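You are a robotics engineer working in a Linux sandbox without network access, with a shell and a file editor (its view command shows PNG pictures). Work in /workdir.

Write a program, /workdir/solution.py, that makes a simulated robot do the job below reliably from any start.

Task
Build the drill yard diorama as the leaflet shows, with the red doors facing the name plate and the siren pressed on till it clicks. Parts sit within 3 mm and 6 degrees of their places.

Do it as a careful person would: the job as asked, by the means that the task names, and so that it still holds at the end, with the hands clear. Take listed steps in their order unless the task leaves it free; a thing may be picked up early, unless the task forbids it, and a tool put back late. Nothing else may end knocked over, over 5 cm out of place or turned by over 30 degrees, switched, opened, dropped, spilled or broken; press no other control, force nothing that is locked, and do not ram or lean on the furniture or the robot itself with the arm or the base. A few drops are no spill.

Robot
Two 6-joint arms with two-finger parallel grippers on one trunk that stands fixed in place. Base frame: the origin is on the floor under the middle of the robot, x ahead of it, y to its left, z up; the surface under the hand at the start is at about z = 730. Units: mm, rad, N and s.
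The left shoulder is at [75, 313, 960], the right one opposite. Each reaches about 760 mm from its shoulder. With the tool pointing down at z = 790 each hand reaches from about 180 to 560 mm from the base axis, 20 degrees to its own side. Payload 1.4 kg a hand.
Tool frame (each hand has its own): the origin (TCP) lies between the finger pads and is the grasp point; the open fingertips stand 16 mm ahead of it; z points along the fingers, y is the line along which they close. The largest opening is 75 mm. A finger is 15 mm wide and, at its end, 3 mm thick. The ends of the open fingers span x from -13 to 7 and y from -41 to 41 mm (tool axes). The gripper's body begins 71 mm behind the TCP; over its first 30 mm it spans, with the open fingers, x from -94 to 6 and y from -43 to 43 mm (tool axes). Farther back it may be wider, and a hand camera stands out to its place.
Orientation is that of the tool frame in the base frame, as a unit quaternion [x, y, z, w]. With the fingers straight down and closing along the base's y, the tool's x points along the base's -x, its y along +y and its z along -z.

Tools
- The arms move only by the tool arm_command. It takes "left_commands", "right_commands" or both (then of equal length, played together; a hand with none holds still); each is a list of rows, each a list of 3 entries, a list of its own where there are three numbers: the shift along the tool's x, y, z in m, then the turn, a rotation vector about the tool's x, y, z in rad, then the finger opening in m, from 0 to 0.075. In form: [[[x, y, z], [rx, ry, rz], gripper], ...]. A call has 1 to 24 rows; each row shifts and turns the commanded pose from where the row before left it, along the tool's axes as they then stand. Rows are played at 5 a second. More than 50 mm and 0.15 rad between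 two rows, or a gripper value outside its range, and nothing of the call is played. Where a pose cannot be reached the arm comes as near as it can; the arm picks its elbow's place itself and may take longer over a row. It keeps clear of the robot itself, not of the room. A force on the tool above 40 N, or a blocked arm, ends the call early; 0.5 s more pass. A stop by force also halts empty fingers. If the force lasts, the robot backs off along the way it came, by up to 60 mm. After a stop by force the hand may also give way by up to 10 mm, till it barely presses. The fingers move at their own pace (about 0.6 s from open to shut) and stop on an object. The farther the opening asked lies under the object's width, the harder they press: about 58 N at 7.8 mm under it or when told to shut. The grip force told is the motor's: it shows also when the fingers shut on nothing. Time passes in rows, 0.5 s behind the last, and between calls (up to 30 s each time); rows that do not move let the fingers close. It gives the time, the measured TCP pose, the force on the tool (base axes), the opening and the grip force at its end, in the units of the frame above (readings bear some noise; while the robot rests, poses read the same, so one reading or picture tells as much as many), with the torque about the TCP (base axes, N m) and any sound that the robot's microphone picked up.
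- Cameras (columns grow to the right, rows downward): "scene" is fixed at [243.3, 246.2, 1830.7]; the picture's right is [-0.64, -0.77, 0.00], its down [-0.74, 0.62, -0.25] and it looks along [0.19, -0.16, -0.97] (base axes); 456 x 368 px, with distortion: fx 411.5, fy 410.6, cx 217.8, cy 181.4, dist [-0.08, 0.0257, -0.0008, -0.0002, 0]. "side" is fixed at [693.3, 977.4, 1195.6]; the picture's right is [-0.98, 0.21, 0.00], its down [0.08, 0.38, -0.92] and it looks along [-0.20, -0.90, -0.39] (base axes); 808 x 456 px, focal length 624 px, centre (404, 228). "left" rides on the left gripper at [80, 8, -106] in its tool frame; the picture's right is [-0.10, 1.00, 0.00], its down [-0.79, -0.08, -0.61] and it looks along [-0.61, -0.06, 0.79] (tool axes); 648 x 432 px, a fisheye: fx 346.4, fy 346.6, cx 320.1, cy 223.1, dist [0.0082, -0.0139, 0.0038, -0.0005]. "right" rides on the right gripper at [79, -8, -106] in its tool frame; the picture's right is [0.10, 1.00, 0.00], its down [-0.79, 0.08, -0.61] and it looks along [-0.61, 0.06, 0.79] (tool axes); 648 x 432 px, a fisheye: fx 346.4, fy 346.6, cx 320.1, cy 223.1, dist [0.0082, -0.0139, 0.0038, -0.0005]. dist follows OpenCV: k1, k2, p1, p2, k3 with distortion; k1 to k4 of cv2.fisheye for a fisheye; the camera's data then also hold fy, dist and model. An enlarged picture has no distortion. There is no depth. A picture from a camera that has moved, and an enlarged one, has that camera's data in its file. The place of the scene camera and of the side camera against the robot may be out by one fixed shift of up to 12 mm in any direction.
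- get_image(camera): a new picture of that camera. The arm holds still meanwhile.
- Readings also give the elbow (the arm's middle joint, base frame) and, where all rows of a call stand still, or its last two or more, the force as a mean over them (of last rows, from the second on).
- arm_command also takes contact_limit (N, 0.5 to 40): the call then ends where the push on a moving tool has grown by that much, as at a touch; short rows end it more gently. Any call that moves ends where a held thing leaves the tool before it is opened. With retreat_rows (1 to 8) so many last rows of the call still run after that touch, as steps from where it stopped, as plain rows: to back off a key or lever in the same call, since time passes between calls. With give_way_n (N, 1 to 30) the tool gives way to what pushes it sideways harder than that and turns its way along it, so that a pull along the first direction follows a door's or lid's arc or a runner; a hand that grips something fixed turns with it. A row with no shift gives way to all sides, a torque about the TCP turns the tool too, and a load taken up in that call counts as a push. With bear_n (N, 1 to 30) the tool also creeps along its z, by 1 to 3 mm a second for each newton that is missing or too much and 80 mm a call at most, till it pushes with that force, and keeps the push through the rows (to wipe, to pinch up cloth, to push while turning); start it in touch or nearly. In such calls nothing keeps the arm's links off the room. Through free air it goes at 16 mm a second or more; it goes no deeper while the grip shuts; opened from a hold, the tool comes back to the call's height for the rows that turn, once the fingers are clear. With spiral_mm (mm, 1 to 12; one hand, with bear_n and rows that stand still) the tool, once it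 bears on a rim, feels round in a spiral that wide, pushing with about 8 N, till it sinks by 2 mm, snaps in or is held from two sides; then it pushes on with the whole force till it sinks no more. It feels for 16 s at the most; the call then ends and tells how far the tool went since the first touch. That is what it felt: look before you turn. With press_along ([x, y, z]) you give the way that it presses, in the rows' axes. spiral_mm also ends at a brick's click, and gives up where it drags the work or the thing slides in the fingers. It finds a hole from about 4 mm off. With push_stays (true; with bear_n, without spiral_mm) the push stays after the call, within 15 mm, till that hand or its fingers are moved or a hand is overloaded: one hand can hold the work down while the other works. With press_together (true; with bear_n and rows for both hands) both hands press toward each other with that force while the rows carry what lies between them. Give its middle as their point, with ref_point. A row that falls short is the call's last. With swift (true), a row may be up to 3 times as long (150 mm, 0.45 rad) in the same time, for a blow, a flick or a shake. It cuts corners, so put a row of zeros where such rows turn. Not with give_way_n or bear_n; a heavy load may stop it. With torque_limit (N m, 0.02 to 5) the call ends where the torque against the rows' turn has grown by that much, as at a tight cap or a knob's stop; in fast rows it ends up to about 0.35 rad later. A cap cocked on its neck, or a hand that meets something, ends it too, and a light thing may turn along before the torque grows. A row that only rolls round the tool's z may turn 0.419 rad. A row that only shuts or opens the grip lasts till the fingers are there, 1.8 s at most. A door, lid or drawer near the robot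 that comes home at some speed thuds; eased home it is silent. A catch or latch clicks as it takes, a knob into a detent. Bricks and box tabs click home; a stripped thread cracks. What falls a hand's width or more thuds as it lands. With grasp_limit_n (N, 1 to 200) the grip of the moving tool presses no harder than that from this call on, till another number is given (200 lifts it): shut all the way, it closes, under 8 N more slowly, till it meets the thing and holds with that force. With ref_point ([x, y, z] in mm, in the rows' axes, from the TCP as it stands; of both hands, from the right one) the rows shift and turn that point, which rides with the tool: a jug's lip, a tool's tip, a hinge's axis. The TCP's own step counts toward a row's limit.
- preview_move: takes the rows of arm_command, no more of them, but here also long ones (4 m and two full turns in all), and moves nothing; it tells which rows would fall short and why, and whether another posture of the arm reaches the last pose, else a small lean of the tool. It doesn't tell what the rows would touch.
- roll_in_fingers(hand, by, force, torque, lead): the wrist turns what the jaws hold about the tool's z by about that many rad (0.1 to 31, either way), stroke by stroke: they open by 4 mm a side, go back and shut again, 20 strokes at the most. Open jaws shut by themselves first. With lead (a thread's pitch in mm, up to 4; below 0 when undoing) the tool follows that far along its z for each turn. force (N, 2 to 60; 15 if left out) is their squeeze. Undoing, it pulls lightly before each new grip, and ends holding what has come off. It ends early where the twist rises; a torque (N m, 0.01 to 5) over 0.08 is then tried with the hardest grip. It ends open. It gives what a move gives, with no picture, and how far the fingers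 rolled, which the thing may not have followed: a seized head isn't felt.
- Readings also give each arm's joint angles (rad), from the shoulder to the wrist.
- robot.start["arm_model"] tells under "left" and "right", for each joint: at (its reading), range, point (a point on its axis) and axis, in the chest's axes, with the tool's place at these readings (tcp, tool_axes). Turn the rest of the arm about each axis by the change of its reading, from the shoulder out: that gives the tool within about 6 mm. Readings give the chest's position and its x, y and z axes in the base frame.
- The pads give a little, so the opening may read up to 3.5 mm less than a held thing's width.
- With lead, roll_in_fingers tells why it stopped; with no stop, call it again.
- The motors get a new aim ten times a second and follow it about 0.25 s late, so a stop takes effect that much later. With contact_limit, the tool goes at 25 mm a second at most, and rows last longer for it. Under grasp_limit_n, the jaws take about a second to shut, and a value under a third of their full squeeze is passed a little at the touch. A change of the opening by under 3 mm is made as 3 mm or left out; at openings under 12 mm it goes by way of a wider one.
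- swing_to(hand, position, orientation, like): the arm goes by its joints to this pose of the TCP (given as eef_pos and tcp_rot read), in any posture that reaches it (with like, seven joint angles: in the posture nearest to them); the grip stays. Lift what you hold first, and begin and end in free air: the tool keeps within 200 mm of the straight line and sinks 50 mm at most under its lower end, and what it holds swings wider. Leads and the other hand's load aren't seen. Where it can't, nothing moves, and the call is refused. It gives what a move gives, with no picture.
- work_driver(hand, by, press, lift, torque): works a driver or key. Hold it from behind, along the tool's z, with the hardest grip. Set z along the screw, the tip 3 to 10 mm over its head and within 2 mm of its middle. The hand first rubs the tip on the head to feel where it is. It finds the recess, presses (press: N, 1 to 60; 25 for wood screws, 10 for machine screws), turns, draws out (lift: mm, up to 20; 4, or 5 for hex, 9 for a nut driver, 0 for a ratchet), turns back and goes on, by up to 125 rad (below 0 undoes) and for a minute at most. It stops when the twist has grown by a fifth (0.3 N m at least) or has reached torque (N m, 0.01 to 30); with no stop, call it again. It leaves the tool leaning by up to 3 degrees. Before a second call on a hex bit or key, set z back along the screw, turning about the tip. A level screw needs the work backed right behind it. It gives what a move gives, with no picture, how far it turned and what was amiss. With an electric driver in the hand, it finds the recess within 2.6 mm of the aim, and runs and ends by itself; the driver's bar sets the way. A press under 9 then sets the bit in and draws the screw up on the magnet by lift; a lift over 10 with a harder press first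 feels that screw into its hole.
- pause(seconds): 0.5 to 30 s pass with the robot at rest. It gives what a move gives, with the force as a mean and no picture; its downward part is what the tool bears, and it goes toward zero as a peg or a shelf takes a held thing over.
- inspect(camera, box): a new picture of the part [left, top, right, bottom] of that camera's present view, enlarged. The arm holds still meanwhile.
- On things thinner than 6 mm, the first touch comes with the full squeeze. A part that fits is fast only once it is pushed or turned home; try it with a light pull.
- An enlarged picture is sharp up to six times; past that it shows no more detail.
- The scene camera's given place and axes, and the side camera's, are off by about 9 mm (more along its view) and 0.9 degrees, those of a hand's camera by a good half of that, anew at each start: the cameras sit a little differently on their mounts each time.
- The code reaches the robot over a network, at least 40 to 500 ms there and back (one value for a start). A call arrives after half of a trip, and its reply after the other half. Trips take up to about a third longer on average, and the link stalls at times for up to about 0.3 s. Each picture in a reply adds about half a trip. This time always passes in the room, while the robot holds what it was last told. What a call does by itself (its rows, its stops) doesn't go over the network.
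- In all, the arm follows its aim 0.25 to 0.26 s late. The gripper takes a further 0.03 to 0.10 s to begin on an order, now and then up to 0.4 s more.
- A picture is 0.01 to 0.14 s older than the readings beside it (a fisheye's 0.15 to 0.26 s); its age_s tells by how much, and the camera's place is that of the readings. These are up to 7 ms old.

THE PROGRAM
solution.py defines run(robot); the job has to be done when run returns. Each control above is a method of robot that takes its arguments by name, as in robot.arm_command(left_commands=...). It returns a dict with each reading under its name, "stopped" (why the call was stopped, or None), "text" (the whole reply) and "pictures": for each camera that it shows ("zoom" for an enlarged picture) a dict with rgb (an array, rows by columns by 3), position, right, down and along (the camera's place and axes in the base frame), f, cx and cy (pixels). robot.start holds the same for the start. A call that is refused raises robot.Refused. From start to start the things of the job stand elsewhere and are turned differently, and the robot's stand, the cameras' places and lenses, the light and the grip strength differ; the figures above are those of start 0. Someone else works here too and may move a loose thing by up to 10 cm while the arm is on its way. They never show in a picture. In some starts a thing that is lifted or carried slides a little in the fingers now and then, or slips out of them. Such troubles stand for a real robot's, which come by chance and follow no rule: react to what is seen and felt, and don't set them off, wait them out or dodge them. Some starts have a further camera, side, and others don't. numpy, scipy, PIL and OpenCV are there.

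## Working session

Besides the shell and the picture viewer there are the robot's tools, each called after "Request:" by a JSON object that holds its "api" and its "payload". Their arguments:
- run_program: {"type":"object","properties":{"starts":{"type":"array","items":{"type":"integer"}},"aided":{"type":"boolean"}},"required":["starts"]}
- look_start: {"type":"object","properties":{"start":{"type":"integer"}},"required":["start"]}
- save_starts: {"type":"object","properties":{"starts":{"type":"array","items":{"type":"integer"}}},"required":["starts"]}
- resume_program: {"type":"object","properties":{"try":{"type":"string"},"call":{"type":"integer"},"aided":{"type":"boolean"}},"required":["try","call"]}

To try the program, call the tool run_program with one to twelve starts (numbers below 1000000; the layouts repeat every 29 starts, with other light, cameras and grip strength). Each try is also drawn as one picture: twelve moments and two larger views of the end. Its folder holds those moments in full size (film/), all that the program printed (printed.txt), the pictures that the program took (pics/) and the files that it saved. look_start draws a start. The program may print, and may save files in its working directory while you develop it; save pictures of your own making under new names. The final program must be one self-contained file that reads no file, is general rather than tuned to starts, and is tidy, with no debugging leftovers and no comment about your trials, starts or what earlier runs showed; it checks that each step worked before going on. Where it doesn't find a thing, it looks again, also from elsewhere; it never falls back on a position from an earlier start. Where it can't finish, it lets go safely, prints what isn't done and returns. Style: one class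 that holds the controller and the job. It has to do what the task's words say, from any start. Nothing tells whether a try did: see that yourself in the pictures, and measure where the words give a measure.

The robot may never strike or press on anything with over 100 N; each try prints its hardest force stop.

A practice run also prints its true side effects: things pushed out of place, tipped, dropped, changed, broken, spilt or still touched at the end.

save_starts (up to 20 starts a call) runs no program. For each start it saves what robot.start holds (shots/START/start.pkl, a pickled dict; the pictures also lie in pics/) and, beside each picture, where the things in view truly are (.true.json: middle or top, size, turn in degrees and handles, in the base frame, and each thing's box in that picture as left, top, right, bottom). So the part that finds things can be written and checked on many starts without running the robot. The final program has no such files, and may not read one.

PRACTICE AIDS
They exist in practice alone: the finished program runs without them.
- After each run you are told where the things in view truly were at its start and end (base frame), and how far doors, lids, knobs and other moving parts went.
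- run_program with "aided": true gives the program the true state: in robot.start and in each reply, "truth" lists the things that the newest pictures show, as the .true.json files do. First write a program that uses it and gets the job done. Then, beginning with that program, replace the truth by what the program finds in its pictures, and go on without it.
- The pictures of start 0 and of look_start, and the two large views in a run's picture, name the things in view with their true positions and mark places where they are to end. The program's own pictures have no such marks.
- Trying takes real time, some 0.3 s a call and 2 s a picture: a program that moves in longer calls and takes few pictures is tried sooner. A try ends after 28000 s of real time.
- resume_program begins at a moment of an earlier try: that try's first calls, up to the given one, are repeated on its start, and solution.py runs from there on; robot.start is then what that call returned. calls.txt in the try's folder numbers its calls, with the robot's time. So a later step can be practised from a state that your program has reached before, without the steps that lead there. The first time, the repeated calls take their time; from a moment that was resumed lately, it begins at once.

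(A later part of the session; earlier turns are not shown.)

```bash
cd /workdir; cat src/g_look.py | tail -n +201; cat src/j_job.py
```

```text
        part.T = falls[(gap_to(self.obstacles(part), at(falls, part.sort.skin)) > 0).argmin()]
        part.known, part.parent, part.hints, part.sought = False, None, [part.T], 0
        part.sort, part.faces = part.plain, np.zeros((4, 3))
        for arm in self.arms:
            if arm.load is part:
                arm.load = None
        for step in self.steps:
            if step.part is part or step.below and not step.below.part:
                step.part = None

    def ground(self):
        return [(thing.sort.form, self.where(thing)) for thing in (self.table, self.board, self.base)]

    def level_at(self, point):
        """The point on the table, the board or the base that lies over or under a point."""
        top = np.r_[point[:2], TABLE_Z + 100]
        return top - Z * min(cast(self.ground(), top, -Z[None])[0][0], 100)

    def rate(self, view, sort, T, others, pivot=None, prior=spread((3, 3, 4), (6, 6, 7)), shade=0.25):
        """Fit a guess. Returns the pose, how well it explains the picture, and its merit against rival guesses."""
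        form, starts, pivot = sort.form, [T], T[:3, 3] if pivot is None else pivot
        if sort is SIREN and view.f[0] > 4 * norm(pivot - view.T[:3, 3]):
            form, starts = SLOTTED_SIREN, T @ spin(Z, np.array([-10, 0, 10]) * DEG)
            prior = prior + spread(0, (0, 0, 5), T[:3, :3])
        result, T = max(((fit(view, [(form, T)], others, pivot, prior, 200), T) for T in starts),
                        key=lambda pair: pair[0].support)
        shown, colours = agreement(view, sort, result.motion @ T, others, shade)
        score = result.match * colours**2 * min(1, shown / 0.6)
        return Bag(sort=sort, T=result.motion @ T, score=score, merit=np.sqrt(score * result.support) * colours)

    def search(self, view, camera, centre, half):
        """Find missing parts in a picture, within so far of a centre."""
        ground = self.ground()
        for ways, least in ((slice(0, 1), 0.33), (slice(None), 0.24)):
            missing, others = [part for part in self.parts if not part.known], self.scenery(camera)
            known = [(form, T) for form, T in others if not any(form is flat for flat, _ in ground)]
            found = []
            for sort in {id(part.sort): part.sort for part in missing}.values():
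                poses = [T for part in missing if part.sort is sort for T in part.hints]
                level = np.r_[centre[:2], TABLE_Z + BOARD_HEIGHT + sort.middle[2]]
                for spot in patches(view, sort, level, half, known, 4 + 4 * (sort.key in (BRICK, STONE))):
                    for rest in sort.rests if sort.round else sort.rests[ways]:
                        drawn = guesses(view, sort, rest, self.level_at(spot), max(0.7 * sort.radius, 12), ground)
                        poses += [T for score, T in drawn if score > 0.3]
                found += [self.rate(view, sort, T, others) for T in poses]
            for guess in sorted(found, key=lambda guess: -guess.score):
                part = next((part for part in missing if part.sort is guess.sort and not part.known), None)
                core = at(guess.T, guess.sort.skin * 0.7 + guess.sort.middle * 0.3)[None]
                if part and guess.score > least and gap_to(self.obstacles(self.board, self.table, self.base), core)[0] > 0:
                    self.move_node(part, guess.T, spread(3, 4), self.board)
                    self.observe(view, camera, part)

    def find_base(self, camera):
        """Find the base; the board under it lies where the base stood at first."""
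        view, first = self.picture(camera), not self.board.known
        board = shift(460, 0, TABLE_Z) @ spin(Z, -np.pi / 2) if first else self.where(self.board)
        prior = spread(10, (3, 3, 6)) if camera.parent else spread((8, 8, 3), (0.5, 0.5, 6))
        fits = [(fit(view, [(BASE.form, T)], self.scenery(camera), T[:3, 3], prior), T) for _, T in
                guesses(view, BASE, BASE.rests[0], at(board, Z * BOARD_HEIGHT), (200, 300), [(BOARD.form, board)], 5)]
        result, T = max(fits, key=lambda pair: pair[0].match)
        T = result.motion @ T
        T = shift(*T[:2, 3], board[2, 3]) @ spin(Z, np.arctan2(T[1, 0], T[0, 0]))
        if first:
            self.move_node(self.board, T, spread((25, 25, 5), (0.1, 0.1, 2)))
        mm, degrees = (1.5, 0.4) if first else (8, 2)
        self.move_node(self.base, T @ shift(0, 0, BOARD_HEIGHT), spread((mm, mm, 0.1), (0.03, 0.03, degrees)), self.board)
        self.table.known = True
        self.base.known = self.look(camera, self.base, points=None if camera.parent else self.around(self.base, 70))[1][0]
        self.board.known = self.table.known = self.base.known or not first

    def find_leaflet(self, view, camera):
        """The leaflet is in the arms' way, and its pictures must not be taken for parts."""
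        starts = [self.where(self.board) @ shift(x, 0, 0) @ LEAFLET_SITE for x in range(-120, 121, 60)]
        others, prior = self.scenery(camera, self.leaflet), spread((12, 35, 2), (0.1, 1, 6))
        result, T = max(((fit(view, [(LEAFLET.form, T)], others, T[:3, 3], prior), T) for T in starts),
                        key=lambda pair: pair[0].match * min(pair[0].edges, 100))
        if result.match > 0.35:
            self.move_node(self.leaflet, result.motion @ T, spread(5, 1), self.board)

    def overview(self):
        """Search the whole workplace as the scene camera sees it, joined from enlarged pictures."""
        for arm in self.arms:
            self.park(arm)
        whole = self.picture(self.scene)
        size = np.array(whole.rgb.shape[1::-1])
        area = at(self.where(self.board), level_grid(Z * 30, WORKPLACE, 30).reshape(-1, 3))
        pixels = project(whole, area)
        pixels = pixels[inside(whole, pixels)]
        half = size / 2 / np.clip(0.9 * norm(area - whole.T[:3, 3]).mean() / whole.f[0], 1, 6)
        counts = np.ceil(np.ptp(pixels, axis=0) / (1.9 * half)).astype(int)
        middles = [(pixels.min(0) + pixels.max(0)) / 2 + (np.array(index) - (counts - 1) / 2) * 1.9 * half
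                   for index in np.ndindex(*counts)]
        view = mosaic(whole, [view_of(self.enlarged(self.scene, np.clip(middle, half, size - half), half))
                              for middle in middles if (abs(pixels - middle) < half * 0.85).all(1).any()])
        self.study(view, self.scene)
        if not self.leaflet.known:
            self.find_leaflet(view, self.scene)
        self.search(view, self.scene, self.where(self.board)[:3, 3], abs(self.where(self.board)[:2, :2]) @ WORKPLACE)

    def calibrate(self, arm):
        """Find the hand's camera by the fingers, and the joints' offsets by the base from three sides."""
        target, taken = at(self.where(self.base), (-70 * arm.side, 0, BASE_HEIGHT)), []
        for _ in range(3):
            postures, costs = self.vantages(arm, target, (130, 190))
            if not len(postures):
                return
            spans = [norm((postures - other) * (3, 2, 2, 2, 2, 1)) for other in taken]
            taken.append(postures[((np.min(spans, 0) if taken else abs(postures[:, 5])) - 2 * costs).argmax()])
            self.travel(arm, taken[-1], 75)
            view = self.picture(arm.camera)
            self.take_in(view, arm.camera, arm, fingers(round(arm.width)), self.scenery(self.scene), 0.25)
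            self.study(view, arm.camera)
            self.search(view, arm.camera, target, 260)

    def seek_base(self):
        """Look for the base from above and, if the arms hide it there, with their own cameras."""
        for arm in self.arms:
            self.park(arm)
        self.find_base(self.scene)
        for arm in self.arms:
            if not self.base.known:
                self.travel(arm, joints_for(arm.side, shift(320, 50 + 90 * arm.side, 1000) @ DOWN))
                self.find_base(arm.camera)
                self.park(arm)
        if not self.base.known:
            raise RuntimeError("the base is not to be seen")

    def survey(self):
        for post, site in zip(self.parts[-2:], HOLDER_SITES):
            post.hints = [self.where(self.board) @ shift(*site, BOARD_HEIGHT)]
        self.overview()
        for arm in self.arms:
            self.calibrate(arm)
        self.surveyed = True

    def seek(self, part):
        """Look for a missing part where it was last, then from above, then all over the workplace."""
        part.sought += 1
        spots = [T[:3, 3] for T in part.hints] + [None]
        spots += list(at(self.where(self.board), [(x, y, 20) for x in (330, -330, 120, -120) for y in (-110, 110)]))
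        for spot in spots:
            if part.known:
                return
            if spot is None:
                self.overview()
                continue
            options = []
            for arm in self.arms:
                postures, costs = self.vantages(arm, spot, (170, 230))
                steep = (tool_at(arm.side, postures) @ arm.camera.T)[:, 2, 2]
                options += [(cost, arm, posture) for cost, posture in zip(costs + 2 * steep, postures)]
            if options:
                _, arm, posture = min(options, key=lambda option: option[0])
                self.travel(arm, posture, 75)
                self.search(self.look(arm.camera)[0], arm.camera, spot, 220)

    # ------------------------------------------------------------ the steps

    def candidates(self, step):
        """The parts not yet built in that may be the one for a step, likeliest first."""
        plain = {id(HOUSE): SHELL, id(GROUND): STOREY, id(WINDOW): STOREY}.get(id(step.sort), step.sort)
        parts = [part for part in self.parts if (part.sort is step.sort or part.sort is plain) and not self.built(part)]
        seat = self.seat(step)[:3, 3]
        return sorted(parts, key=lambda part: (
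            not part.known, part.sort is not step.sort,
            -part.faces[:, 1].sum() * (step.sort is GROUND), norm(self.where(part)[:3, 3] - seat)))

    def seated(self, part, step):
        """Tick a step off if the part sits in its place."""
        if sits(part.sort, self.where(part), self.seat(step)) and (part.sort is not SIREN or part.clicked or part.presses > 2):
            self.move_node(part, alike(part.sort, self.seat(step), self.where(part)),
                           spread((0.4, 0.4, 0.2), (0.2, 0.2, 0.8)), self.bearer(step))
            step.part = part
        return step.part is part

    def advance(self, step):
        """Do the next thing that a step needs."""
        parts = self.candidates(step)
        if not parts:
            for part in self.parts:
                if part.plain is STOREY and not self.built(part):
                    part.sort, part.faces = STOREY, np.zeros((4, 3))
            raise RuntimeError(f"none of the storeys looks like a {step.sort.name}")
        part = parts[0]
        if not part.known:
            if part.sought > 1:
                raise RuntimeError(f"the {part.sort.name} is nowhere to be seen")
            self.seek(part)
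        elif part.sort is not step.sort:
            self.walk_round(part)
        elif not self.seated(part, step):
            self.pick(part, step)

    def review(self):
        """Look the diorama over from the front, and strike out any step whose part has left its seat."""
        arm = self.arms[0]
        postures, costs = self.vantages(arm, at(self.where(self.base), (0, -40, 70)), (170, 230))
        facing = (tool_at(arm.side, postures) @ arm.camera.T)[:, :3, 2] @ self.where(self.base)[:3, 1]
        self.travel(arm, postures[(costs - 2 * facing).argmin()])
        self.look(arm.camera)
        for step in self.steps[::-1]:
            part = step.part
            if part and not self.covered(part) and all(other.known for other in self.parts):
                self.loosen(part, 2, 3)
                view, there = self.look(arm.camera, part, points=self.around(part, 25))
                step.part = None
                if not there[0] and self.gone(view, arm.camera, part):
                    self.lose(part)
                else:
                    self.seated(part, step)
        self.suspect, self.reviewed = False, all(step.part for step in self.steps)

    def proceed(self):
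        arm = next((arm for arm in self.arms if arm.load), None)
        lost = next((part for part in self.parts if not part.known and not part.sought), None)
        step = next((step for step in self.steps if not step.part), None)
        if not self.base.known:
            self.seek_base()
        elif not self.surveyed:
            self.survey()
        elif arm:
            self.put(arm)
        elif lost:
            self.seek(lost)
        elif step and not self.suspect:
            self.advance(step)
        else:
            self.review()

    def attempt(self, action, *arguments):
        """Do something; if it goes wrong, say so and return False."""
        try:
            action(*arguments)
        except Exception as trouble:
            print(f"Setback: {trouble}")
            return False
        return True

    def build(self):
        setbacks = []
        for _ in range(120):
            done = sum(bool(step.part) for step in self.steps)
            if self.reviewed or len(setbacks) > 24 or setbacks.count(done) > 9:
                break
            if not self.attempt(self.proceed):
                setbacks.append(done)
                for arm in self.arms:
                    self.attempt(self.withdraw, arm)
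        for arm in self.arms:
            if arm.load:
                self.attempt(self.set_down, arm)
            self.attempt(self.park, arm)
        undone = [step.sort.name for step in self.steps if not step.part]
        print(f"Not in place: {', '.join(undone)}." if undone else "The diorama is built.")
```

```bash
cd /workdir; cat src/f_motion.py src/h_plan.py
```

```text
    # ------------------------------------------------------------ moving

    def read(self, arm, reply):
        raw, side = reply[f"{arm.name}_joint angles"], arm.side
        joints = np.array([-side * raw[0], raw[1], raw[3], raw[4], side * (raw[5] - np.pi / 2), side * raw[6]])
        tip = tool_at(side, joints)[:3, 3]
        arm.joints = joints + np.linalg.pinv(jacobian(side, joints, tip)[:3], 0.02) @ (reply[f"{arm.name}_eef_pos"] - tip)
        arm.width, arm.force = reply[f"{arm.name}_grip_width"], np.array(reply[f"{arm.name}_wrist_force"])

    def send(self, arm, commands, **options):
        """Play commanded postures, in as many rows and calls as they need."""
        postures = [arm.command]
        for goal in commands:
            step = twist_between(*tool_at(arm.side, np.array([postures[-1], goal])))
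            postures += list(np.linspace(postures[-1], goal, int(max(norm(step[:3]) / 46, norm(step[3:]) / 0.14)) + 2)[1:])
        poses = tool_at(arm.side, np.array(postures))
        rows = [[(T[:3, 3] / 1000).tolist(), turn_of(T).tolist(), arm.opening / 1000] for T in inv(poses[:-1]) @ poses[1:]]
        for first in range(0, len(rows), 24):
            before = arm.joints
            reply = self.robot.arm_command(**{f"{arm.name}_commands": rows[first:first + 24]}, **options)
            self.read(arm, reply)
            self.shake(arm, np.abs(arm.joints - before))
            arm.command = arm.joints if reply["stopped"] else postures[min(first + 24, len(rows))]
            if arm.load and any(sound in reply["text"] for sound in CLICKS):
                arm.load.clicked = True
            if "out of reach" in reply["text"]:  # the controller has moved the commanded pose, and does not tell where to
                arm.adrift = True
                if norm(tool_at(arm.side, arm.command)[:3, 3] - reply[f"{arm.name}_eef_pos"]) > 30:
                    arm.command = arm.joints + arm.sag
                    raise RuntimeError(f"the {arm.name} arm does not reach that far")
            if reply["stopped"]:
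                if arm.load and "left the tool" in reply["stopped"]:
                    self.lose(arm.load)
                raise RuntimeError(f"the {arm.name} arm was stopped: {reply['stopped']}")

    def shake(self, arm, travel):
        """The farther a joint has moved, the less of what was known about its play still holds."""
        keep = np.exp(-travel / (travel + 0.01) * 0.5 - travel / 0.3)
        play = np.arange(arm.slot.start + 6, arm.slot.stop)
        arm.errors[6:] *= keep
        self.doubt[play] *= keep[:, None]
        self.doubt[:, play] *= keep
        self.doubt[play, play] += (1 - keep**2) * JOINT_PLAY**2

    def follow(self, arm, path, pace=36, free=True):
        """Go along true postures, at so many mm a row, each joint led by as much as its friction holds it back."""
        path = np.vstack([self.posture(arm), path])
        poses = tool_at(arm.side, path)
        steps = np.array([twist_between(A, B) for A, B in zip(poses, poses[1:])])
        way = np.r_[0, np.cumsum(np.maximum(norm(steps[:, :3]), 280 * norm(steps[:, 3:])) + 1e-6)]
        count = int(way[-1] / pace + 2.2)
        marks = np.cumsum(np.minimum(np.minimum(np.arange(count) + 1.0, count - np.arange(count) - 0.3), 2.2))
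        goals = np.array([np.interp(marks / marks[-1] * way[-1], way, angles) for angles in path.T]).T
        goals += arm.joints - path[0]
        senses = np.sign(np.diff(goals, axis=0, prepend=[arm.joints]).round(5))
        commands = goals + arm.sag + senses * arm.drag * friction(arm.side, goals)
        self.send(arm, [*commands, commands[-1]])
        if not free:
            return
        missed, arrived = goals[-1] - arm.joints, close(tool_at(arm.side, goals[-1]), tool_at(arm.side, arm.joints), 35, 7)
        if arm.adrift or not arrived and norm(arm.force) < 4:
            arm.command, arm.adrift, missed = arm.command - missed, False, 0
        if not arrived:
            self.ease(arm)
            raise RuntimeError(f"the {arm.name} arm is held back")
        most = np.interp(arm.joints[2], (0.5, 1), (0.05, 0.02))  # the straighter the arm, the more its joints may miss
        arm.sag = np.clip(arm.sag + 0.45 * np.clip(missed, -most, most) * abs(senses[-1]), -2 * most, 2 * most)
        arm.drag = np.clip(arm.drag + 0.12 * np.clip(missed, -0.02, 0.02) * senses[-1] / FRICTION, 0.5, 1.7)

    def line(self, arm, *goals, pace=14):
        """Take the tool straight to a pose, or from pose to pose."""
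        poses = [self.where(arm)]
        for T in goals:
            count = int(norm(T[:3, 3] - poses[-1][:3, 3]) / 8) + 2
            poses += [blend(poses[-1], T, share) for share in np.linspace(0, 1, count)[1:]]
        path = joints_for(arm.side, np.array(poses[1:]))
        if np.isnan(path).any():
            raise RuntimeError(f"the {arm.name} arm does not reach that far")
        self.follow(arm, np.clip(path - self.offsets(arm), LOW, HIGH) + self.offsets(arm), pace)

    def rise(self, arm, mm):
        self.follow(arm, self.raised(arm, self.posture(arm), self.where(arm)[2, 3] + mm), 14)

    def offsets(self, arm):
        return self.posture(arm) - arm.joints

    def sinking(self, arm, point):
        """How the lifting joint turns, and how a point then moves, for each mm that it lowers the point."""
        way = jacobian(arm.side, self.posture(arm), point)[:3] @ LIFT
        return LIFT / -way[2], way / -way[2]

    def nudge(self, arm, now, goal, slack, way=-Z):
        """The joint steps that best bring a pose that rides with the tool to its goal, and the present miss.

        A joint that starts to move stops inexactly, so those that are not needed stay stuck.
        slack is the miss that does not matter, in mm and degrees: across the way, along it, in tilt and about z.
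        """
        shear = np.eye(6)
        shear[:2, 2] = way[:2]
        weights = shear / np.array([slack[0], slack[0], slack[1], slack[2] * DEG, slack[2] * DEG, slack[3] * DEG])[:, None]
        miss, slopes = weights @ twist_between(now, goal), weights @ jacobian(arm.side, self.posture(arm), now[:3, 3])
        options = []
        for used in itertools.product((0, 1), repeat=6):
            columns = slopes * used
            step = np.linalg.solve(columns.T @ columns + 30 * np.eye(6), columns.T @ miss)
            step = np.clip(arm.joints + step, np.minimum(LOW, arm.joints), np.maximum(HIGH, arm.joints)) - arm.joints
            options.append((((miss - slopes @ step) ** 2).sum() + 0.6 * ((columns * JERK) ** 2).sum(), step))
        return min(options, key=lambda option: option[0])[1], norm(miss)

    def grip(self, arm, opening, **options):
        arm.opening = opening
        self.send(arm, [arm.command] * 2, **options)

    def ease(self, arm):
        """Stop pushing on whatever the tool touches."""
        self.send(arm, [arm.joints + arm.sag] * 2)

    def gaps(self, arm, postures, hand, obstacles):
        """For each posture, the gap between the arm and the obstacles, the trunk or the parked other arm."""
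        other = next(other for other in self.arms if other is not arm)
        hand = hand + np.outer(norm(hand[:, :3] - PINCH), (0, 0, 0, TILT_DOUBT))
        robot = [(GUARD, np.eye(4)), (PARKED_HAND, tool_at(other.side, np.array(PARKED[other.name])))]
        return np.concatenate([np.minimum(gap_to(obstacles, *arm_balls(arm.side, batch, hand)),
                                          gap_to(robot, *arm_balls(arm.side, batch - self.offsets(arm), hand)))
                               for batch in np.array_split(postures, len(postures) // 1000 + 1)])

    def raised(self, arm, joints, z):
        """A posture like the given one with the tool at least so high, drawn in or leant as far as that takes."""
        T = tool_at(arm.side, joints)
        if z <= T[2, 3]:
            return joints
        out, across = spin(Z, joints[0])[:3, :2].T
        changes = list(itertools.product((0, 20, 45, 80, 130, -40), (0, 12, 25, 40)))
        poses = np.array([about(T[:3, 3], np.r_[Z * (z - T[2, 3]) - out * back, -across * lean * DEG]) @ T
                          for back, lean in changes])
        postures = joints_for(arm.side, poses)
        costs = 0.2 * strain(postures - self.offsets(arm)) + np.abs(changes) @ (1 / 50, 1 / 15)
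        return postures[costs.argmin()] if np.isfinite(costs.min()) else joints

    def ways(self, arm, start, goal):
        """Ways between two postures, the lowest first, but none down among the parts while one of them is lost."""
        A, B = tool_at(arm.side, np.array([start, goal]))
        low, high = sorted((A[2, 3], B[2, 3]))
        floor = TABLE_Z + (0 if all(part.known for part in self.parts) else 120)
        for rise, back in itertools.product((0, 25, 55), (75, 115)):  # a load stays low till it is beside a high goal
            z, top = max(A[2, 3] + rise, floor), shift(back * unit((A - B)[:3, 3] * (1, 1, 0))) @ B
            stops = joints_for(arm.side, np.array([shift(0, 0, z - B[2, 3]) @ top, top]))
            if arm.load and B[2, 3] > z + 50 and np.isfinite(strain(stops - self.offsets(arm))).all():
                yield [start, self.raised(arm, start, z), *stops, goal]
        if low > floor:
            yield [start, goal]
        for rise in (0, 25, 50, 85, 130, 190):
            z = max(min(high + rise, low + 260), floor)
            yield [start, self.raised(arm, start, z), self.raised(arm, goal, z), goal]

    def detours(self, arm, start, goal):
        """Ways through postures picked at random."""
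        heights = tool_at(arm.side, np.array([start, goal]))[:, 2, 3]
        for _ in range(50):
            first, last = (self.raised(arm, end, np.random.uniform(z + 15, heights.max() + 120))
                           for end, z in zip((start, goal), heights))
            between = np.random.normal((first + last) / 2 - 0.15 * LIFT, 0.25)
            yield [start, first, np.clip(between, LOW + 0.1, HIGH - 0.1), last, goal]

    def travel(self, arm, goal, opening=None, parking=False):
        """Go to a posture by the lowest way that keeps the arm and its load clear of everything."""
        if np.isnan(goal).any():
            raise RuntimeError(f"the {arm.name} arm does not reach that far")
        for other in self.arms:
            if other is not arm and not parking:
                self.park(other)
        opening = arm.opening if opening is None or arm.load else opening
        hand = hand_balls(*((arm.width,) * 2 if arm.load else sorted((arm.width, opening))))
        if arm.load:
            hand = np.r_[hand, np.pad(at(arm.load.T, arm.load.sort.skin), ((0, 0), (0, 1)))]
        start, obstacles = self.posture(arm), self.obstacles(arm.load)
        ends = tool_at(arm.side, np.array([start, goal]))[:, :2, 3]
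        for plans in (self.ways, self.detours):
            ways = []
            for stops in plans(arm, start, goal):
                path = np.vstack([np.linspace(a, b, int(np.abs(b - a).max() / 0.025) + 2) for a, b in zip(stops, stops[1:])])
                gaps = self.gaps(arm, path, hand, obstacles)
                away = norm(tool_at(arm.side, path)[:, None, :2, 3] - ends)
                wanted = np.minimum((gaps[[0, -1]] - 2 + 0.2 * away).min(1), 18)
                ways.append(((gaps - wanted).min(), (gaps - np.minimum(wanted, 5)).min(), path))
                if ways[-1][0] >= 0:
                    break
            _, spare, path = max(ways, key=lambda way: min(way[0], 0) + 3 * min(way[1], 0))
            if spare > -2:
                arm.opening = opening
                return self.follow(arm, path)
        raise RuntimeError(f"the {arm.name} arm has no free way")

    def park(self, arm):
        goal = np.array(PARKED[arm.name])
        if np.abs(arm.joints - goal).max() > 0.1:
            self.travel(arm, goal + self.offsets(arm), parking=True)

    # ------------------------------------------------------------ planning

    def costs_at(self, arm, part, places, grasps, least=1.2):
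        """What each grasp costs at each place, in each of the part's like turns; infinite where it cannot be made."""
        tools = places[:, None, None] @ part.sort.turns[:, None] @ grasps
        size, tools = tools.shape[:3], tools.reshape(-1, 4, 4)
        costs = np.where(tools[:, 2, 2] < 0.1, 1.5 * (1 + tools[:, 2, 2]), np.inf)
        gaze = tools[:, 2, :3] @ GAZE  # a level view tells little of where a small part is
        costs += part.sort.round * 5 * np.maximum(0.55 + gaze * abs(gaze), 0) + 10 * np.maximum(gaze, 0)
        still = np.eye(4)
        stages = ((still, still), (still, shift(0, 0, -45)), (shift(0, 0, 24), still))
        for lift, back in stages:
            left = np.isfinite(costs)
            costs[left] += 0.4 * strain(joints_for(arm.side, lift @ tools[left] @ back) - self.offsets(arm))
        hand, obstacles = hand_balls(part.sort.width, opening_for(part.sort)), self.obstacles(part)
        for lift, back in stages:
            left = np.isfinite(costs)
            gaps = self.gaps(arm, joints_for(arm.side, lift @ tools[left] @ back), hand, obstacles)
            costs[left] += np.where(gaps > least, 2.5 * np.maximum(1 - gaps / 10, 0) ** 2, np.inf)
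        return costs.reshape(size)

    def put_costs(self, arm, part, places, holds, least=1.2):
        """The same for places of which the first is the seat.

        A nearly straight arm cannot be steered finely enough for that, and pressing the siren on needs a stiff one.
        """
        costs = self.costs_at(arm, part, places, holds, least)
        tools = places[0] @ part.sort.turns[:, None] @ holds
        postures = joints_for(arm.side, tools)
        costs[0] += 15 * np.fmax(0.95 - postures[..., 2], 0) ** 2
        if part.sort is SIREN:
            slopes = jacobian(arm.side, postures, tools[..., :3, 3])[..., :3, :]
            softness = norm((slopes * slopes[..., 2:, :] / STIFFNESS).sum(-1))
            costs[0] += 3 * np.fmax(softness - 3, 0) ** 2
        return costs

    def free_spots(self, part):
        """Points on the board, well apart, with room for a part."""
        sort, board = part.sort, self.where(self.board)
        spots = at(board, [(x, y, BOARD_HEIGHT) for x in range(-330, 331, 15) for y in range(-120, 121, 15)])
        room = gap_to(self.obstacles(part, self.board, self.table), spots[:, None] + Z * 15, most=200)
        edge = (BOARD.form.high[:2] - abs(at(inv(board), spots)[:, :2])).min(1)
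        holder = norm(spots[:, :2] - at(board, (*np.mean(HOLDER_SITES, 0), 0))[:2]) - 50
        reach = norm(sort.form.high[:2])
        merit = np.minimum(np.minimum(room, holder) - reach, 45) - 0.03 * norm(spots[:, :2] - (330, 0))
        merit[(np.minimum(room, holder) < reach + 8) | (edge < 0.7 * reach + 4)] = -np.inf
        chosen = []
        while len(chosen) < 10 and np.isfinite(merit.max()):
            chosen.append(spots[merit.argmax()])
            merit[norm(spots - chosen[-1]) < 65] = -np.inf
        return chosen

    def rests_for(self, part, rests):
        """Poses on the board for a part that lies in one of the given ways."""
        sort = part.sort
        return [shift(spot) @ spin(Z, yaw * DEG) @ shift(-at(rest, sort.middle) * (1, 1, 0)) @ rest
                for spot in self.free_spots(part) for rest in rests
                for yaw in range(0, 360 // len(sort.turns) if rest[2, 2] > 0.99 else 360, 60 if sort.round else 30)]

    def stations(self, part):
        """Poses in which a part can be set down to be taken anew; a post stands safely only in a socket."""
        sort, upright = part.sort, self.where(part)[2, 2] > 0.9 and not part.parent.side
        rests = [T for T in sort.rests if T[2, 2] > 0.9 and sort is not POST or abs(T[2, 2]) < 0.1 and not upright]
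        return [self.seat(step) for step in self.steps if sort is step.sort is POST and not step.part] + self.rests_for(part, rests)

    def shunning(self, poses, shunned):
        """A cost for poses that are like those which have been tried."""
        likeness = (4 * (poses * T)[..., :3, :3].sum((-1, -2)) - 12 - norm((poses - T)[..., :3, 3]) / 100 for T in shunned)
        return 1.5 * sum(map(np.exp, likeness), np.zeros(poses.shape[:-2]))

    def route(self, part, step, staged):
        """The places for a part, its seat first, and what remains to be paid from each place and from each hold."""
        places = np.array([self.seat(step)] + (self.stations(part) if staged else []))
        grasps = grasps_of(part.sort)
        costs = np.array([self.put_costs(arm, part, places, grasps.holds).min(1) for arm in self.arms])
        remaining = np.r_[0, np.full(len(places) - 1, np.inf)]
        toll = REGRASP + 2 * (places[:, 2, 2] < 0.5) + 2 * self.shunning(places[:, None] @ part.sort.turns, part.stops).max(1)
        for _ in range(4):
            onward = (costs + remaining[:, None]).min(1) + grasps.costs
            totals = costs + onward[:, None]
            least = totals.min((0, 2))
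            choice = (totals <= least[:, None] + 2).sum((0, 2))  # a grasp without neighbours may be missed by a hair
            remaining[1:] = (least + toll + 3 / choice)[1:]
        return Bag(places=places, remaining=remaining, onward=onward)

    def plan_pick(self, part, step, shunned):
        """The arm, the tool's pose in the part's frame for taking it, and the hold that this gives, if there are any."""
        grasps = grasps_of(part.sort)
        here = np.array([self.costs_at(arm, part, self.where(part)[None], grasps.takes)[0] for arm in self.arms])
        here += self.shunning(self.where(part) @ part.sort.turns[:, None] @ grasps.takes, shunned)
        for staged in (False, True):
            costs = here + grasps.extra + self.route(part, step, staged).onward[:, None, grasps.settled]
            if costs.min() < REGRASP + 2 or not np.isfinite(here.min()):
                break
        if not np.isfinite(costs.min()):
            return None
        side, way, grasp = np.unravel_index(costs.argmin(), costs.shape)
        way = part.sort.turns[way]
        return self.arms[side], way @ grasps.takes[grasp], way @ grasps.holds[grasps.settled[grasp]]

    def plan_shove(self, part, step):
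        """The arm, the tool's poses and the push that bring a part to where a hand can take it."""
        sort, T, others = part.sort, self.where(part), self.obstacles(part)
        pushes = pushes_of(sort, T)
        room = gap_to(others, at(np.array([T] + [push.place for push in pushes]), sort.skin) + 3 * Z)
        pushes = [push for push, gap in zip(pushes, room[1:]) if gap > min(room[0], 1) - 1]
        places, grasps = np.array([push.place for push in pushes]), grasps_of(sort)
        some = np.random.permutation(len(grasps.takes))[:1500 // len(sort.turns)]
        choice = sum(np.exp(-self.costs_at(arm, part, places, grasps.takes[some]) - onward[some]).sum((1, 2))
                     for arm, onward in zip(self.arms, grasps.extra + self.route(part, step, True).onward[:, grasps.settled]))
        costs = norm(places[:, :2, 3] - (330, 0)) / 40 - np.log(choice + 1e-12)
        hand, plans = hand_balls(0, 0), []
        for push, cost in sorted(zip(pushes, costs), key=lambda pair: pair[1]):
            if plans and cost > min(plan[0] for plan in plans):
                break
            for arm, rise in itertools.product(self.arms, (0, 0.6 * (at(T, sort.corners)[:, 2].max() - push.contact[2]))):
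                start = shift(push.contact + Z * rise - 11 * push.way) @ POINTERS
                tools = np.array([shift(0, 0, 45) @ start, start, shift((11 + push.length) * push.way) @ start])
                postures = joints_for(arm.side, tools)
                efforts = 0.4 * strain(postures - self.offsets(arm)).sum(0) + 3 * (1 + start[:, 2, 2])
                for stage, place in zip(postures, (T, T, shift(15 * push.way) @ push.place)):
                    left = np.isfinite(efforts)
                    gaps = self.gaps(arm, stage[left], hand, others + [(sort, place)])
                    efforts[left] += np.where(gaps > 2, 2.5 * np.maximum(1 - gaps / 8, 0) ** 2, np.inf)
                if np.isfinite(efforts.min()):
                    plans.append((cost + efforts.min() + rise / 20, arm, tools[:, efforts.argmin()], push))
        if not plans:
            raise RuntimeError(f"no hand gets at the {sort.name}")
        return min(plans, key=lambda plan: plan[0])[1:]

    def plan_put(self, arm, shunned):
        """Where the load goes, held as it is, if anywhere: the node that bears it, the pose in its frame and the fit."""
        part, step = arm.load, arm.step
        askew = abs(part.T[1, 2]) > 0.17  # held by its edges, it would give way when pushed home
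        for staged in (False, True):
            route = self.route(part, step, True) if staged else Bag(places=self.seat(step)[None], remaining=np.zeros(1))
            costs = self.put_costs(arm, part, route.places, inv(part.T)[None], 0)[..., 0] + route.remaining[:, None]
            costs += self.shunning(route.places[:, None] @ part.sort.turns @ inv(part.T), shunned)
            costs[0] += 4 * len(shunned) + 2 * REGRASP * askew
            if costs.min() < REGRASP + 2:
                break
        if not np.isfinite(costs.min()):
            return None
        place, way = np.unravel_index(costs.argmin(), costs.shape)
        flat = place and (part.sort is not POST or route.places[place][2, 2] < 0.5)
        bearer, depth, play = (self.board, 0, 6) if flat else (self.bearer(step), step.depth, step.play)
        return Bag(bearer=bearer, site=inv(self.where(bearer)) @ route.places[place] @ part.sort.turns[way],
                   depth=depth, play=play, hold=arm.hold)

    def bearer(self, step):
        return step.below.part if step.below else self.base

    def seat(self, step):
        return self.where(self.bearer(step)) @ step.site
```

```bash
cd /workdir; cat src/i_hands.py; cat dev/trace.py
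```

```text
    # ------------------------------------------------------------ handling

    def backed(self, part, tool):
        """The tool's pose, in a part's frame, drawn back till the fingertips are clear of the part."""
        return tool @ shift(0, 0, -min(34 - at(inv(tool), part.sort.corners)[:, 2].min(), 65))

    def pick(self, part, step):
        sort = part.sort
        shunned = list(self.tried)
        for _ in range(3):
            plan, planned = self.plan_pick(part, step, shunned), self.where(part)
            if not plan:
                return self.shove(part, step)
            arm, take, hold = plan
            self.tried = shunned + [planned @ take]
            self.travel(arm, joints_for(arm.side, planned @ self.backed(part, take)), opening_for(sort))
            self.check(arm, part)
            if part.sort is not sort:
                raise RuntimeError(f"that is no {sort.name}")
            if close(planned, self.where(part), 8, 8) and np.isfinite(
                    self.costs_at(arm, part, self.where(part)[None], take[None], 0.5)[0, 0, 0]):
                break
        else:
            raise RuntimeError(f"the {sort.name} is hard to get at")
        self.line(arm, self.where(part) @ self.backed(part, take), shift(0, 0, 1) @ self.where(part) @ take)
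        self.loosen(part, 1, 1.5)
        if not self.look(arm.camera, part)[1][0]:
            raise RuntimeError(f"the {sort.name} is not between the fingers")
        for left in (3, 2, 1, 0):
            turns, miss = self.nudge(arm, self.where(arm) @ shift(PINCH), self.where(part) @ take @ shift(PINCH),
                                     (1.2, 1 + take[2, 3] / 30, 2, 2))
            if miss > 12 or miss > 5 and not left:
                raise RuntimeError(f"the fingers do not get round the {sort.name}")
            if miss < 1.6 or not (left and turns.any()):
                break
            self.follow(arm, self.posture(arm) + turns, pace=8)
        self.grip(arm, 0, grasp_limit_n=CARRYING_GRIP)
        if not -4.5 < arm.width - sort.width < 7:
            raise RuntimeError(f"the fingers have not met the {sort.name}")
        pinned = sort is SIREN and sits(sort, self.where(part), self.seat(step))
        arm.load, arm.step, arm.hold = part, step, pinched(inv(self.where(arm)) @ self.where(part) @ take) @ inv(hold)
        self.move_node(part, self.where(arm) @ arm.hold, spread(0.01, 0.001), arm)
        if pinned:  # lifting it could take the deck along
            self.press(arm)
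            return self.release(arm, self.bearer(step))
        part.clicked, part.presses, arm.bias, arm.misses, self.tried = False, 0, np.zeros(3), 0, []
        self.line(arm, shift(0, 0, 24) @ self.where(arm))
        self.see_load(arm, None, spread(1, 2) if np.allclose(take, hold) else spread(5, 7))
        arm.hold = part.T

    def shove(self, part, step):
        """Push a part that no hand can take, with the tip of the shut fingers."""
        part.shoved += 1
        if part.shoved > 5:
            raise RuntimeError(f"no hand can take the {part.sort.name} to its place")
        arm, tools, push = self.plan_shove(part, step)
        planned = self.where(part)
        self.travel(arm, joints_for(arm.side, tools[0]), 0)
        self.check(arm, part)
        if close(planned, self.where(part), 8, 8):
            moved = shift((self.where(part) - planned)[:3, 3])
            above, start, end = moved @ tools
            self.line(arm, above, start)
            self.line(arm, end, pace=6)
            self.move_node(part, moved @ push.place, spread((6, 6, 2), (3, 3, 9)), self.board)
            back = shift(-10 * push.way) @ end
            self.line(arm, back, shift(0, 0, 30) @ back)
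            self.grip(arm, 75 * (self.gaps(arm, self.posture(arm)[None], hand_balls(0, 75), self.obstacles())[0] > 8))
            self.check(arm, part)

    def fit_load(self, view, arm, hold, doubt):
        """Fit the load from one way of lying in the fingers, out of which it may have slid down or swung."""
        sort, tool = arm.load.sort, self.where(arm)
        T, pivot, aside = tool @ hold, at(tool, PINCH), unit(np.cross(tool[:3, 1], Z))
        axes, ray = np.c_[aside, tool[:3, 1], np.cross(aside, tool[:3, 1])], unit(at(T, sort.middle) - view.T[:3, 3])
        swing = np.clip(6.7 * (1 - (ray @ T[:3, 2]) ** 2), 0.4, 2) if sort.round else 5
        prior = doubt + spread((0.6, 0.35, 3), (1, swing, 1), axes)
        pull = np.linalg.inv(prior[:3, :3])
        prior[:3, :3] += sort.round * 36 * np.outer(ray, ray)
        found = self.rate(view, sort, T, self.scenery(arm.camera, arm.load), pivot, prior, shade=1.1)
        if sort.round:  # its size in the picture tells its distance only roughly
            farther, roughly = ray @ pull @ (at(found.T @ inv(T), pivot) - pivot) / (ray @ pull @ ray), 2.8 if sort is SIREN else 1
            found.T = shift(-ray * np.clip(farther, -roughly, roughly)) @ found.T
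        found.T = inv(tool) @ alike(sort, found.T, T)
        return found

    def see_load(self, arm, bearer=None, doubt=0):
        """Find how the load lies in the fingers now, and where its bearer is."""
        part, beside = arm.load, [self.base, bearer or self.base]
        view, there = self.look(arm.camera, *beside)
        if part.sort.round:
            view = self.look(arm.camera, *beside, points=self.around(part, 16))[0]
        found = self.fit_load(view, arm, arm.hold, doubt)
        if found.score < 0.7 * part.score or not close(found.T, arm.hold, 3, 8):
            down = -Z @ self.where(arm)[:3, :3] * (1, 0, 1)
            slips = [shift(down * drop) @ about(PINCH, np.r_[0, 0, 0, Y * swing * DEG]) @ arm.hold for drop, swing in SLIPS]
            best = max((self.fit_load(view, arm, way, 0) for way in (found.T, *slips)), key=lambda guess: guess.merit)
            end_on = part.sort.round * max(abs(GAZE @ arm.hold[:3, 2]) - 0.85, 0)
            found = best if best.merit > (1.4 + 4 * end_on) * found.merit else found
            if found.score < 0.04:
                raise RuntimeError(f"the {part.sort.name} is not to be seen in the fingers")
            arm.hold = pinched(found.T @ inv(arm.hold)) @ arm.hold
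        part.T, part.score = shift(arm.bias) @ found.T, found.score
        if bearer and bearer is not self.board and not (bearer.known and any(there)):
            self.base.known = there[0]
            raise RuntimeError(f"the place for the {part.sort.name} is not to be seen")

    def put(self, arm):
        """Set the load into its seat or, if it is not held rightly for that, down on the board."""
        part, below, shunned, target = arm.load, arm.step.below, list(self.tried), None
        for _ in range(7 if part.sort is POST else 5):
            if not target or not close(target.hold, arm.hold, 4, 6):
                target = len(shunned) < 3 and (not below or below.part) and self.plan_put(arm, shunned)
                if not target:
                    return self.set_down(arm)
                self.tried = shunned + [self.over(target, 0) @ inv(part.T)]
                self.travel(arm, joints_for(arm.side, self.over(target, target.depth + 16) @ inv(part.T)))
                self.see_load(arm, target.bearer)
            elif self.aim(arm, target) and self.lower(arm, target):
                return self.release(arm, target.bearer)
        raise RuntimeError(f"the {part.sort.name} does not go into its place")

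    def over(self, target, height):
        return shift(0, 0, height) @ self.where(target.bearer) @ target.site

    def aim(self, arm, target):
        """Bring the load to hover where the lifting joint alone will lower it into the mouth of its seat.

        Returns whether it still lies in the fingers as the target was planned for.
        """
        part = arm.load

        def hover():
            mouth = self.over(target, target.depth)
            way = self.sinking(arm, mouth[:3, 3])[1]
            return shift(-HOVER * way) @ alike(part.sort, mouth, self.where(part)), way

        self.line(arm, hover()[0] @ inv(part.T))
        for left in range(6, -1, -1):
            self.see_load(arm, target.bearer)
            if not close(target.hold, arm.hold, 4, 6):
                return False
            goal, way = hover()
            turns, miss = self.nudge(arm, self.where(part), goal, (target.play / 3, 2, 1.4, 1.1), way)
            if miss < 2.2 - 0.08 * left or not (left and turns.any()):
                return True
            self.follow(arm, self.posture(arm) + turns, pace=8)

    def lower(self, arm, target):
        """Let the load down and push it home. Returns whether it is home."""
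        part = arm.load
        drop = self.where(part)[2, 3] - self.over(target, target.depth)[2, 3] + 4
        self.follow(arm, self.posture(arm) + drop * self.sinking(arm, self.where(part)[:3, 3])[0], pace=4, free=False)
        for left, most in ((2, 2), (1, 3.2), (0, 2 + target.depth / 3 if target.depth else 12)):
            self.see_load(arm, target.bearer)
            T, seat = self.where(part), self.over(target, 0)
            if part.sort.round and target.depth:  # its distance from the camera is not known exactly
                ray = unit(T[:3, 3] - self.where(arm.camera)[:3, 3])
                level = ray[:2] @ ray[:2] + 1e-6
                T = shift(ray * np.clip(ray[:2] @ (seat - T)[:2, 3] / level, -4 * level, 4 * level)) @ T
            aside, above, askew = misfit(part.sort, T, seat)
            aside -= 2 * (part.sort is POST and above < target.depth / 2)  # it can only be so low inside its socket
            if part.sort is SIREN and target.depth:
                if aside < target.play + 0.8 and -2 < above < target.depth - 2.8:
                    return self.press(arm)
            elif aside < target.play + 0.6 and above < most and askew < (5 if target.depth else 12):
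                part.T = inv(self.where(arm)) @ T
                return True
            if aside > target.play + 0.3 or not left:
                if left < 2:
                    self.second_guess(arm, target)
                return False
            goal = alike(part.sort, self.over(target, -2.5), self.where(part))
            turns, _ = self.nudge(arm, self.where(part), goal, (0.8, 0.8, 1.2, 1.5))
            self.follow(arm, self.posture(arm) + turns, pace=4, free=False)

    def second_guess(self, arm, target):
        """A load that was well aimed and has come down on the rim is not quite where it seems to be.

        The height of a round one tells its distance from the camera. If that was not it, try each side in turn.
        """
        down = -self.where(arm)[2, :3]
        high = self.where(arm.load)[2, 3] - self.over(target, target.depth + 0.5)[2, 3]
        if arm.load.sort.round and abs(high) < 5:
            arm.bias += GAZE * np.clip(0.7 * high / max(GAZE @ down, 0.3), -3, 3)
        last, now = SEARCH[np.array([max(arm.misses - 1, 0), arm.misses]) % len(SEARCH)]
        arm.bias += (now - last) @ [unit(np.cross(Y, down)), Y]
        arm.misses += 1

    def press(self, arm):
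        """Push the load straight down, harder and harder, till it clicks. Returns whether it has stayed on its pin."""
        part = arm.load
        part.presses += 1
        self.grip(arm, 0, grasp_limit_n=PRESSING_GRIP)
        rest, start = arm.joints + arm.sag, self.where(part)[:3, 3]
        yielding = -jacobian(arm.side, self.posture(arm), start)[2] / STIFFNESS
        for force in range(5, 48, 3):
            if not self.attempt(self.send, arm, [rest + force * yielding] * 2) or part.clicked or arm.force[2] > 36:
                break
            moved = self.where(part)[:3, 3] - start
            if norm(moved[:2]) > 3 + force / 8 or moved[2] < -6 - force / 6:
                self.send(arm, [rest] * 2)
                return False
        return True

    def release(self, arm, bearer):
        part = arm.load
        self.ease(arm)
        T, tool = self.where(part), inv(part.T)
        self.grip(arm, opening_for(part.sort))
        self.move_node(part, T, spread(1.5, 2), bearer)
        arm.load, self.tried = None, []
        part.stops.append(T)
        self.line(arm, self.where(part) @ self.backed(part, tool))
        self.check(arm, part)

    def withdraw(self, arm):
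        """After a setback: write off a load that has gone, and get the hand into free air."""
        if arm.load and arm.width < 3:
            self.lose(arm.load)
        if not arm.load and arm.opening < 30:
            self.grip(arm, min(75, max(arm.width + 20, 35)))
        if np.abs(arm.joints - PARKED[arm.name]).max() > 0.1 and self.where(arm)[2, 3] < TABLE_Z + 280:
            back = joints_for(arm.side, shift(0, 0, 4) @ self.where(arm) @ shift(0, 0, -40))
            if not arm.load and np.isfinite(strain(back - self.offsets(arm))):
                self.follow(arm, back, 14)
            else:
                self.rise(arm, 25)

    def set_down(self, arm):
        """Give a load up: lay it on a free spot of the board, in one of its rests or else leaning as it is held."""
        part, held = arm.load, pose(self.where(arm.load)[:3, :3])
        for rests in (part.sort.rests[part.sort is POST:], [shift(0, 0, -at(held, part.sort.corners)[:, 2].min()) @ held]):
            places = np.array(self.rests_for(part, rests))
            tools = places[:, None] @ part.sort.turns @ inv(part.T)
            costs = self.costs_at(arm, part, places, inv(part.T)[None], 0)[..., 0] - 2 * places[:, None, 2, 2]
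            if np.isfinite(costs.min()):
                self.tried.append(tools.reshape(-1, 4, 4)[(costs + self.shunning(tools, self.tried)).argmin()])
                self.travel(arm, joints_for(arm.side, shift(0, 0, 24) @ self.tried[-1]))
                self.line(arm, self.tried[-1])
                return self.release(arm, self.board)
        raise RuntimeError(f"there is no place for the {part.sort.name}")

"""Development tracer: exec'd in the solution's namespace."""
import time as _t, traceback as _tb, pickle as _pk
_NAMES={'tower ground storey':'ground storey','tower window storey':'window storey','tower roof deck':'roof deck','model pump house':'pump house','pump house roof':'roof','model water butt':'water butt','model lantern post':'lantern post','model siren':'siren','diorama base':'base'}
def traced(robot,out='trace.txt'):
    np.set_printoptions(precision=1,suppress=True,linewidth=200)
    F=open(out,'w'); D=[0]
    def say(*a): print('%3d %5.0f'%(robot.n,robot.time),' '*D[0],*a,file=F,flush=True)
    def nm(a):
        if isinstance(a,Bag): return a.name if hasattr(a,'name') else a.sort.name if getattr(a,'sort',None) else ''
        return ''
    class Traced(Builder):
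        pass
    def wrap(name,after=None):
        f=getattr(Builder,name)
        def g(s,*a,**k):
            say(name,*[nm(x) for x in a]); D[0]+=1
            try: r=f(s,*a,**k)
            except Exception as e:
                if D[0]==1: say('!!',repr(e),*([_tb.format_exc()] if type(e) is not RuntimeError else []))
                raise
            finally: D[0]-=1
            if after: after(s,r,*a)
            return r
        setattr(Traced,name,g)
    for n in 'seek_base set_down survey seek shove walk_round pick put aim lower press release withdraw review overview lose reconsider'.split(): wrap(n)
    def tilt(T): return np.arccos(np.clip(-T[2,2],-1,1))/DEG
    wrap('plan_shove',lambda s,r,part,step: say('  ->',r[0].name,r[2].contact,r[2].way,r[2].length,'tilt %.0f'%tilt(r[1][1]),'to',at(r[2].place,part.sort.middle)))
    wrap('plan_pick',lambda s,r,part,step,_: r and say('  ->',r[0].name,'at',s.where(part)[:3,3],'pinch',at(r[1],PINCH),'tilt %.0f'%tilt(s.where(part)@r[1]),'askew'*(not np.allclose(r[1],r[2]))))
    wrap('plan_put',lambda s,r,arm,step: r and say('  ->',r.bearer.sort.name,s.over(r,0)[:3,3],'tilt %.0f'%tilt(s.over(r,0)@inv(arm.load.T))))
    mis0=globals().get('_mis0') or misfit; globals()['_mis0']=mis0
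    def mis1(sort,T,seat):
        r=mis0(sort,T,seat)
        if r[0]<30: say('  misfit',twist_between(seat,T)[:3],'%.1fd'%r[2])
        return r
    globals()['misfit']=mis1
    fits=[]; fit0=globals().get('_fit0') or fit; globals()['_fit0']=fit0
    def fit1(*a,**k):
        r=fit0(*a,**k); fits.append(r); return r
    globals()['fit']=fit1
    line=[]
    def take_in(s,view,camera,node,*a):
        g=Builder.take_in(s,view,camera,node,*a); r=fits[-1]; del fits[:]
        if r.edges>=12 and (node.parent is camera.parent or not g or norm(r.twist[:3])>1.5 or node is s.base or any(node is x for x in s._subj)):
            line.append('%s%s %.2f/%.0f %.1fmm %.1fd'%('' if g else 'NO ',nm(node)[:6],r.match,r.edges,norm(r.twist[:3]),norm(r.twist[3:])/DEG))
        return g
    Traced.take_in=take_in; Traced._subj=()
    def study(s,view,camera,*subj):
        s._subj=subj; s._view=view; del line[:]; r=Builder.study(s,view,camera,*subj); say('see',camera.name,'; '.join(line))
        _pk.dump((robot.n,view.T,view.f,view.c,[(t.sort.name,s.where(t)) for t in s.things()],camera.parent and (s.where(camera.parent),camera.parent.width)),S); S.flush()
        return r
    Traced.study=study; S=open(out+'.pk','wb')
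    def nudge(s,arm,now,goal,*a):
        r=Builder.nudge(s,arm,now,goal,*a); t=twist_between(now,goal)
        say('  miss',t[:3],t[3:]/DEG,'%.1f'%r[1],'step',(r[0]*1000).round().astype(int)); return r
    Traced.nudge=nudge
    def grip(s,arm,o,**k): Builder.grip(s,arm,o,**k); say('grip',o,'->',arm.width)
    Traced.grip=grip
    def travel(s,arm,*a,**k):
        s._carry=arm.load is not None and not k.get('parking')
        try: return Builder.travel(s,arm,*a,**k)
        finally: s._carry=False
    Traced.travel=travel; _rng=np.random.default_rng()
    def send(s,arm,c,**k):
        p=arm.load; hz=getattr(s,'_drop',{}).get(p and p.sort.name,0)
        if getattr(s,'_carry',0) and p and hz and getattr(p,'drops',0)<getattr(s,'_each',1) and len(c)>4 and _rng.random()<hz:
            row=int(_rng.integers(0,min(len(c)-2,20))); p.drops=getattr(p,'drops',0)+1
            robot.open_from=(row,min(75,arm.width+5)); Builder.send(s,arm,c[:row+3]); robot.open_from=None
            say('TEST DROP',p.sort.name,'row',row,'of',len(c),'at',tool_at(arm.side,c[max(row-1,0)])[:3,3]); s._carry=False
            Builder.send(s,arm,[arm.command]*2); s.lose(p); s._bad=getattr(s,'_bad',0)-1; raise RuntimeError('test: the held thing left the tool in row %d'%row)
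        Builder.send(s,arm,c,**k); snd=[l for l in robot.last['text'].split('\n') if 'heard' in l or 'reach' in l or 'short' in l]
        if snd or norm(arm.force)>5: say('  F',arm.force,s.where(arm)[:3,3],*snd)
    Traced.send=send
    put0=Traced.put
    def put(s,arm):
        p=arm.load; hz=getattr(s,'_toss',{}).get(p.sort.name,0)
        if hz and not getattr(p,'tossed',0):
            p.tossed=1
            if _rng.random()<hz:
                T=s.where(p); hand=np.r_[hand_balls(arm.width,75),np.pad(at(p.T,p.sort.skin),((0,0),(0,1)))]
                for i in range(400):
                    axis=T[:3,0]*_rng.choice([-1,1]) if p.sort.name in('pump house','roof') else unit(_rng.normal(size=3)*(1,1,0))
                    c=at(T,p.sort.middle); q=c+(s.seat(arm.step)[:3,3]-c)*_rng.random()*(1,1,0)+_rng.normal(size=3)*(25,25,0); q[2]=739+p.sort.radius*.7+_rng.uniform(15,45)
                    U=shift(q-c)@about(c,np.r_[0,0,0,axis*_rng.uniform(55,80)*DEG])@T; j=joints_for(arm.side,U@inv(p.T))
                    if strain(j-s.offsets(arm))<1.5 and s.gaps(arm,j[None],hand,s.obstacles(p))[0]>12:
                        Builder.travel(s,arm,j); say('TEST TOSS',p.sort.name,q); s.lose(p); s.grip(arm,75); s._bad=getattr(s,'_bad',0)-1; raise RuntimeError('test: tossed')
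        return put0(s,arm)
    Traced.put=put
    def see_load(s,arm,*a):
        p=arm.load
        try: Builder.see_load(s,arm,*a)
        finally:
            if arm.load:
                say('  load %.2f'%p.score,at(p.T,p.sort.middle),'axis',(p.T[:3,2]*100).round().astype(int),'anchor',at(arm.hold,p.sort.middle))
                c=arm.camera; v=s._view; _pk.dump((robot.n,s.where(c),v.f,v.c,[(t.sort.name,s.where(t)) for t in s.things()],(s.where(arm),arm.width)),S); S.flush()
    Traced.see_load=see_load
    def attempt(s,*a):
        r=Builder.attempt(s,*a); s._bad=getattr(s,'_bad',0)+(not r)
        if s._bad>getattr(s,'_most',99): raise robot.Cap('setbacks')
        return r
    Traced.attempt=attempt
    def search(s,*a):
        was=[p.known for p in s.parts]; Builder.search(s,*a)
        new=[(p.sort.name,at(s.where(p),p.sort.middle).round().astype(int).tolist(),round(float(s.where(p)[2,2]),2)) for p,w in zip(s.parts,was) if p.known and not w]
        if new: say('found',*new)
    Traced.search=search
    def seated(s,part,step):
        r=Builder.seated(s,part,step)
        if r: say('SEATED',part.sort.name)
        return r
    kinds={id(v):k for k,v in globals().items() if isinstance(v,Bag)}
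    class P(_pk.Pickler):
        def persistent_id(self,o): return kinds.get(id(o))
    def advance(s,step):
        if sum(bool(x.part) for x in s.steps)>=getattr(s,'_upto',99): raise robot.Cap('upto')
        st={k:v for k,v in s.__dict__.items() if k!='robot' and k[0]!='_' and not callable(v)}; P(open('state_%03d.pk'%robot.n,'wb')).dump(st)
        return Builder.advance(s,step)
    Traced.advance=advance
    Traced.seated=seated
    return Traced,say
def restore(b,path):
    class U(_pk.Unpickler):
        def persistent_load(self,k): return globals()[k]
    b.__dict__.update(U(open(path,'rb')).load())
```

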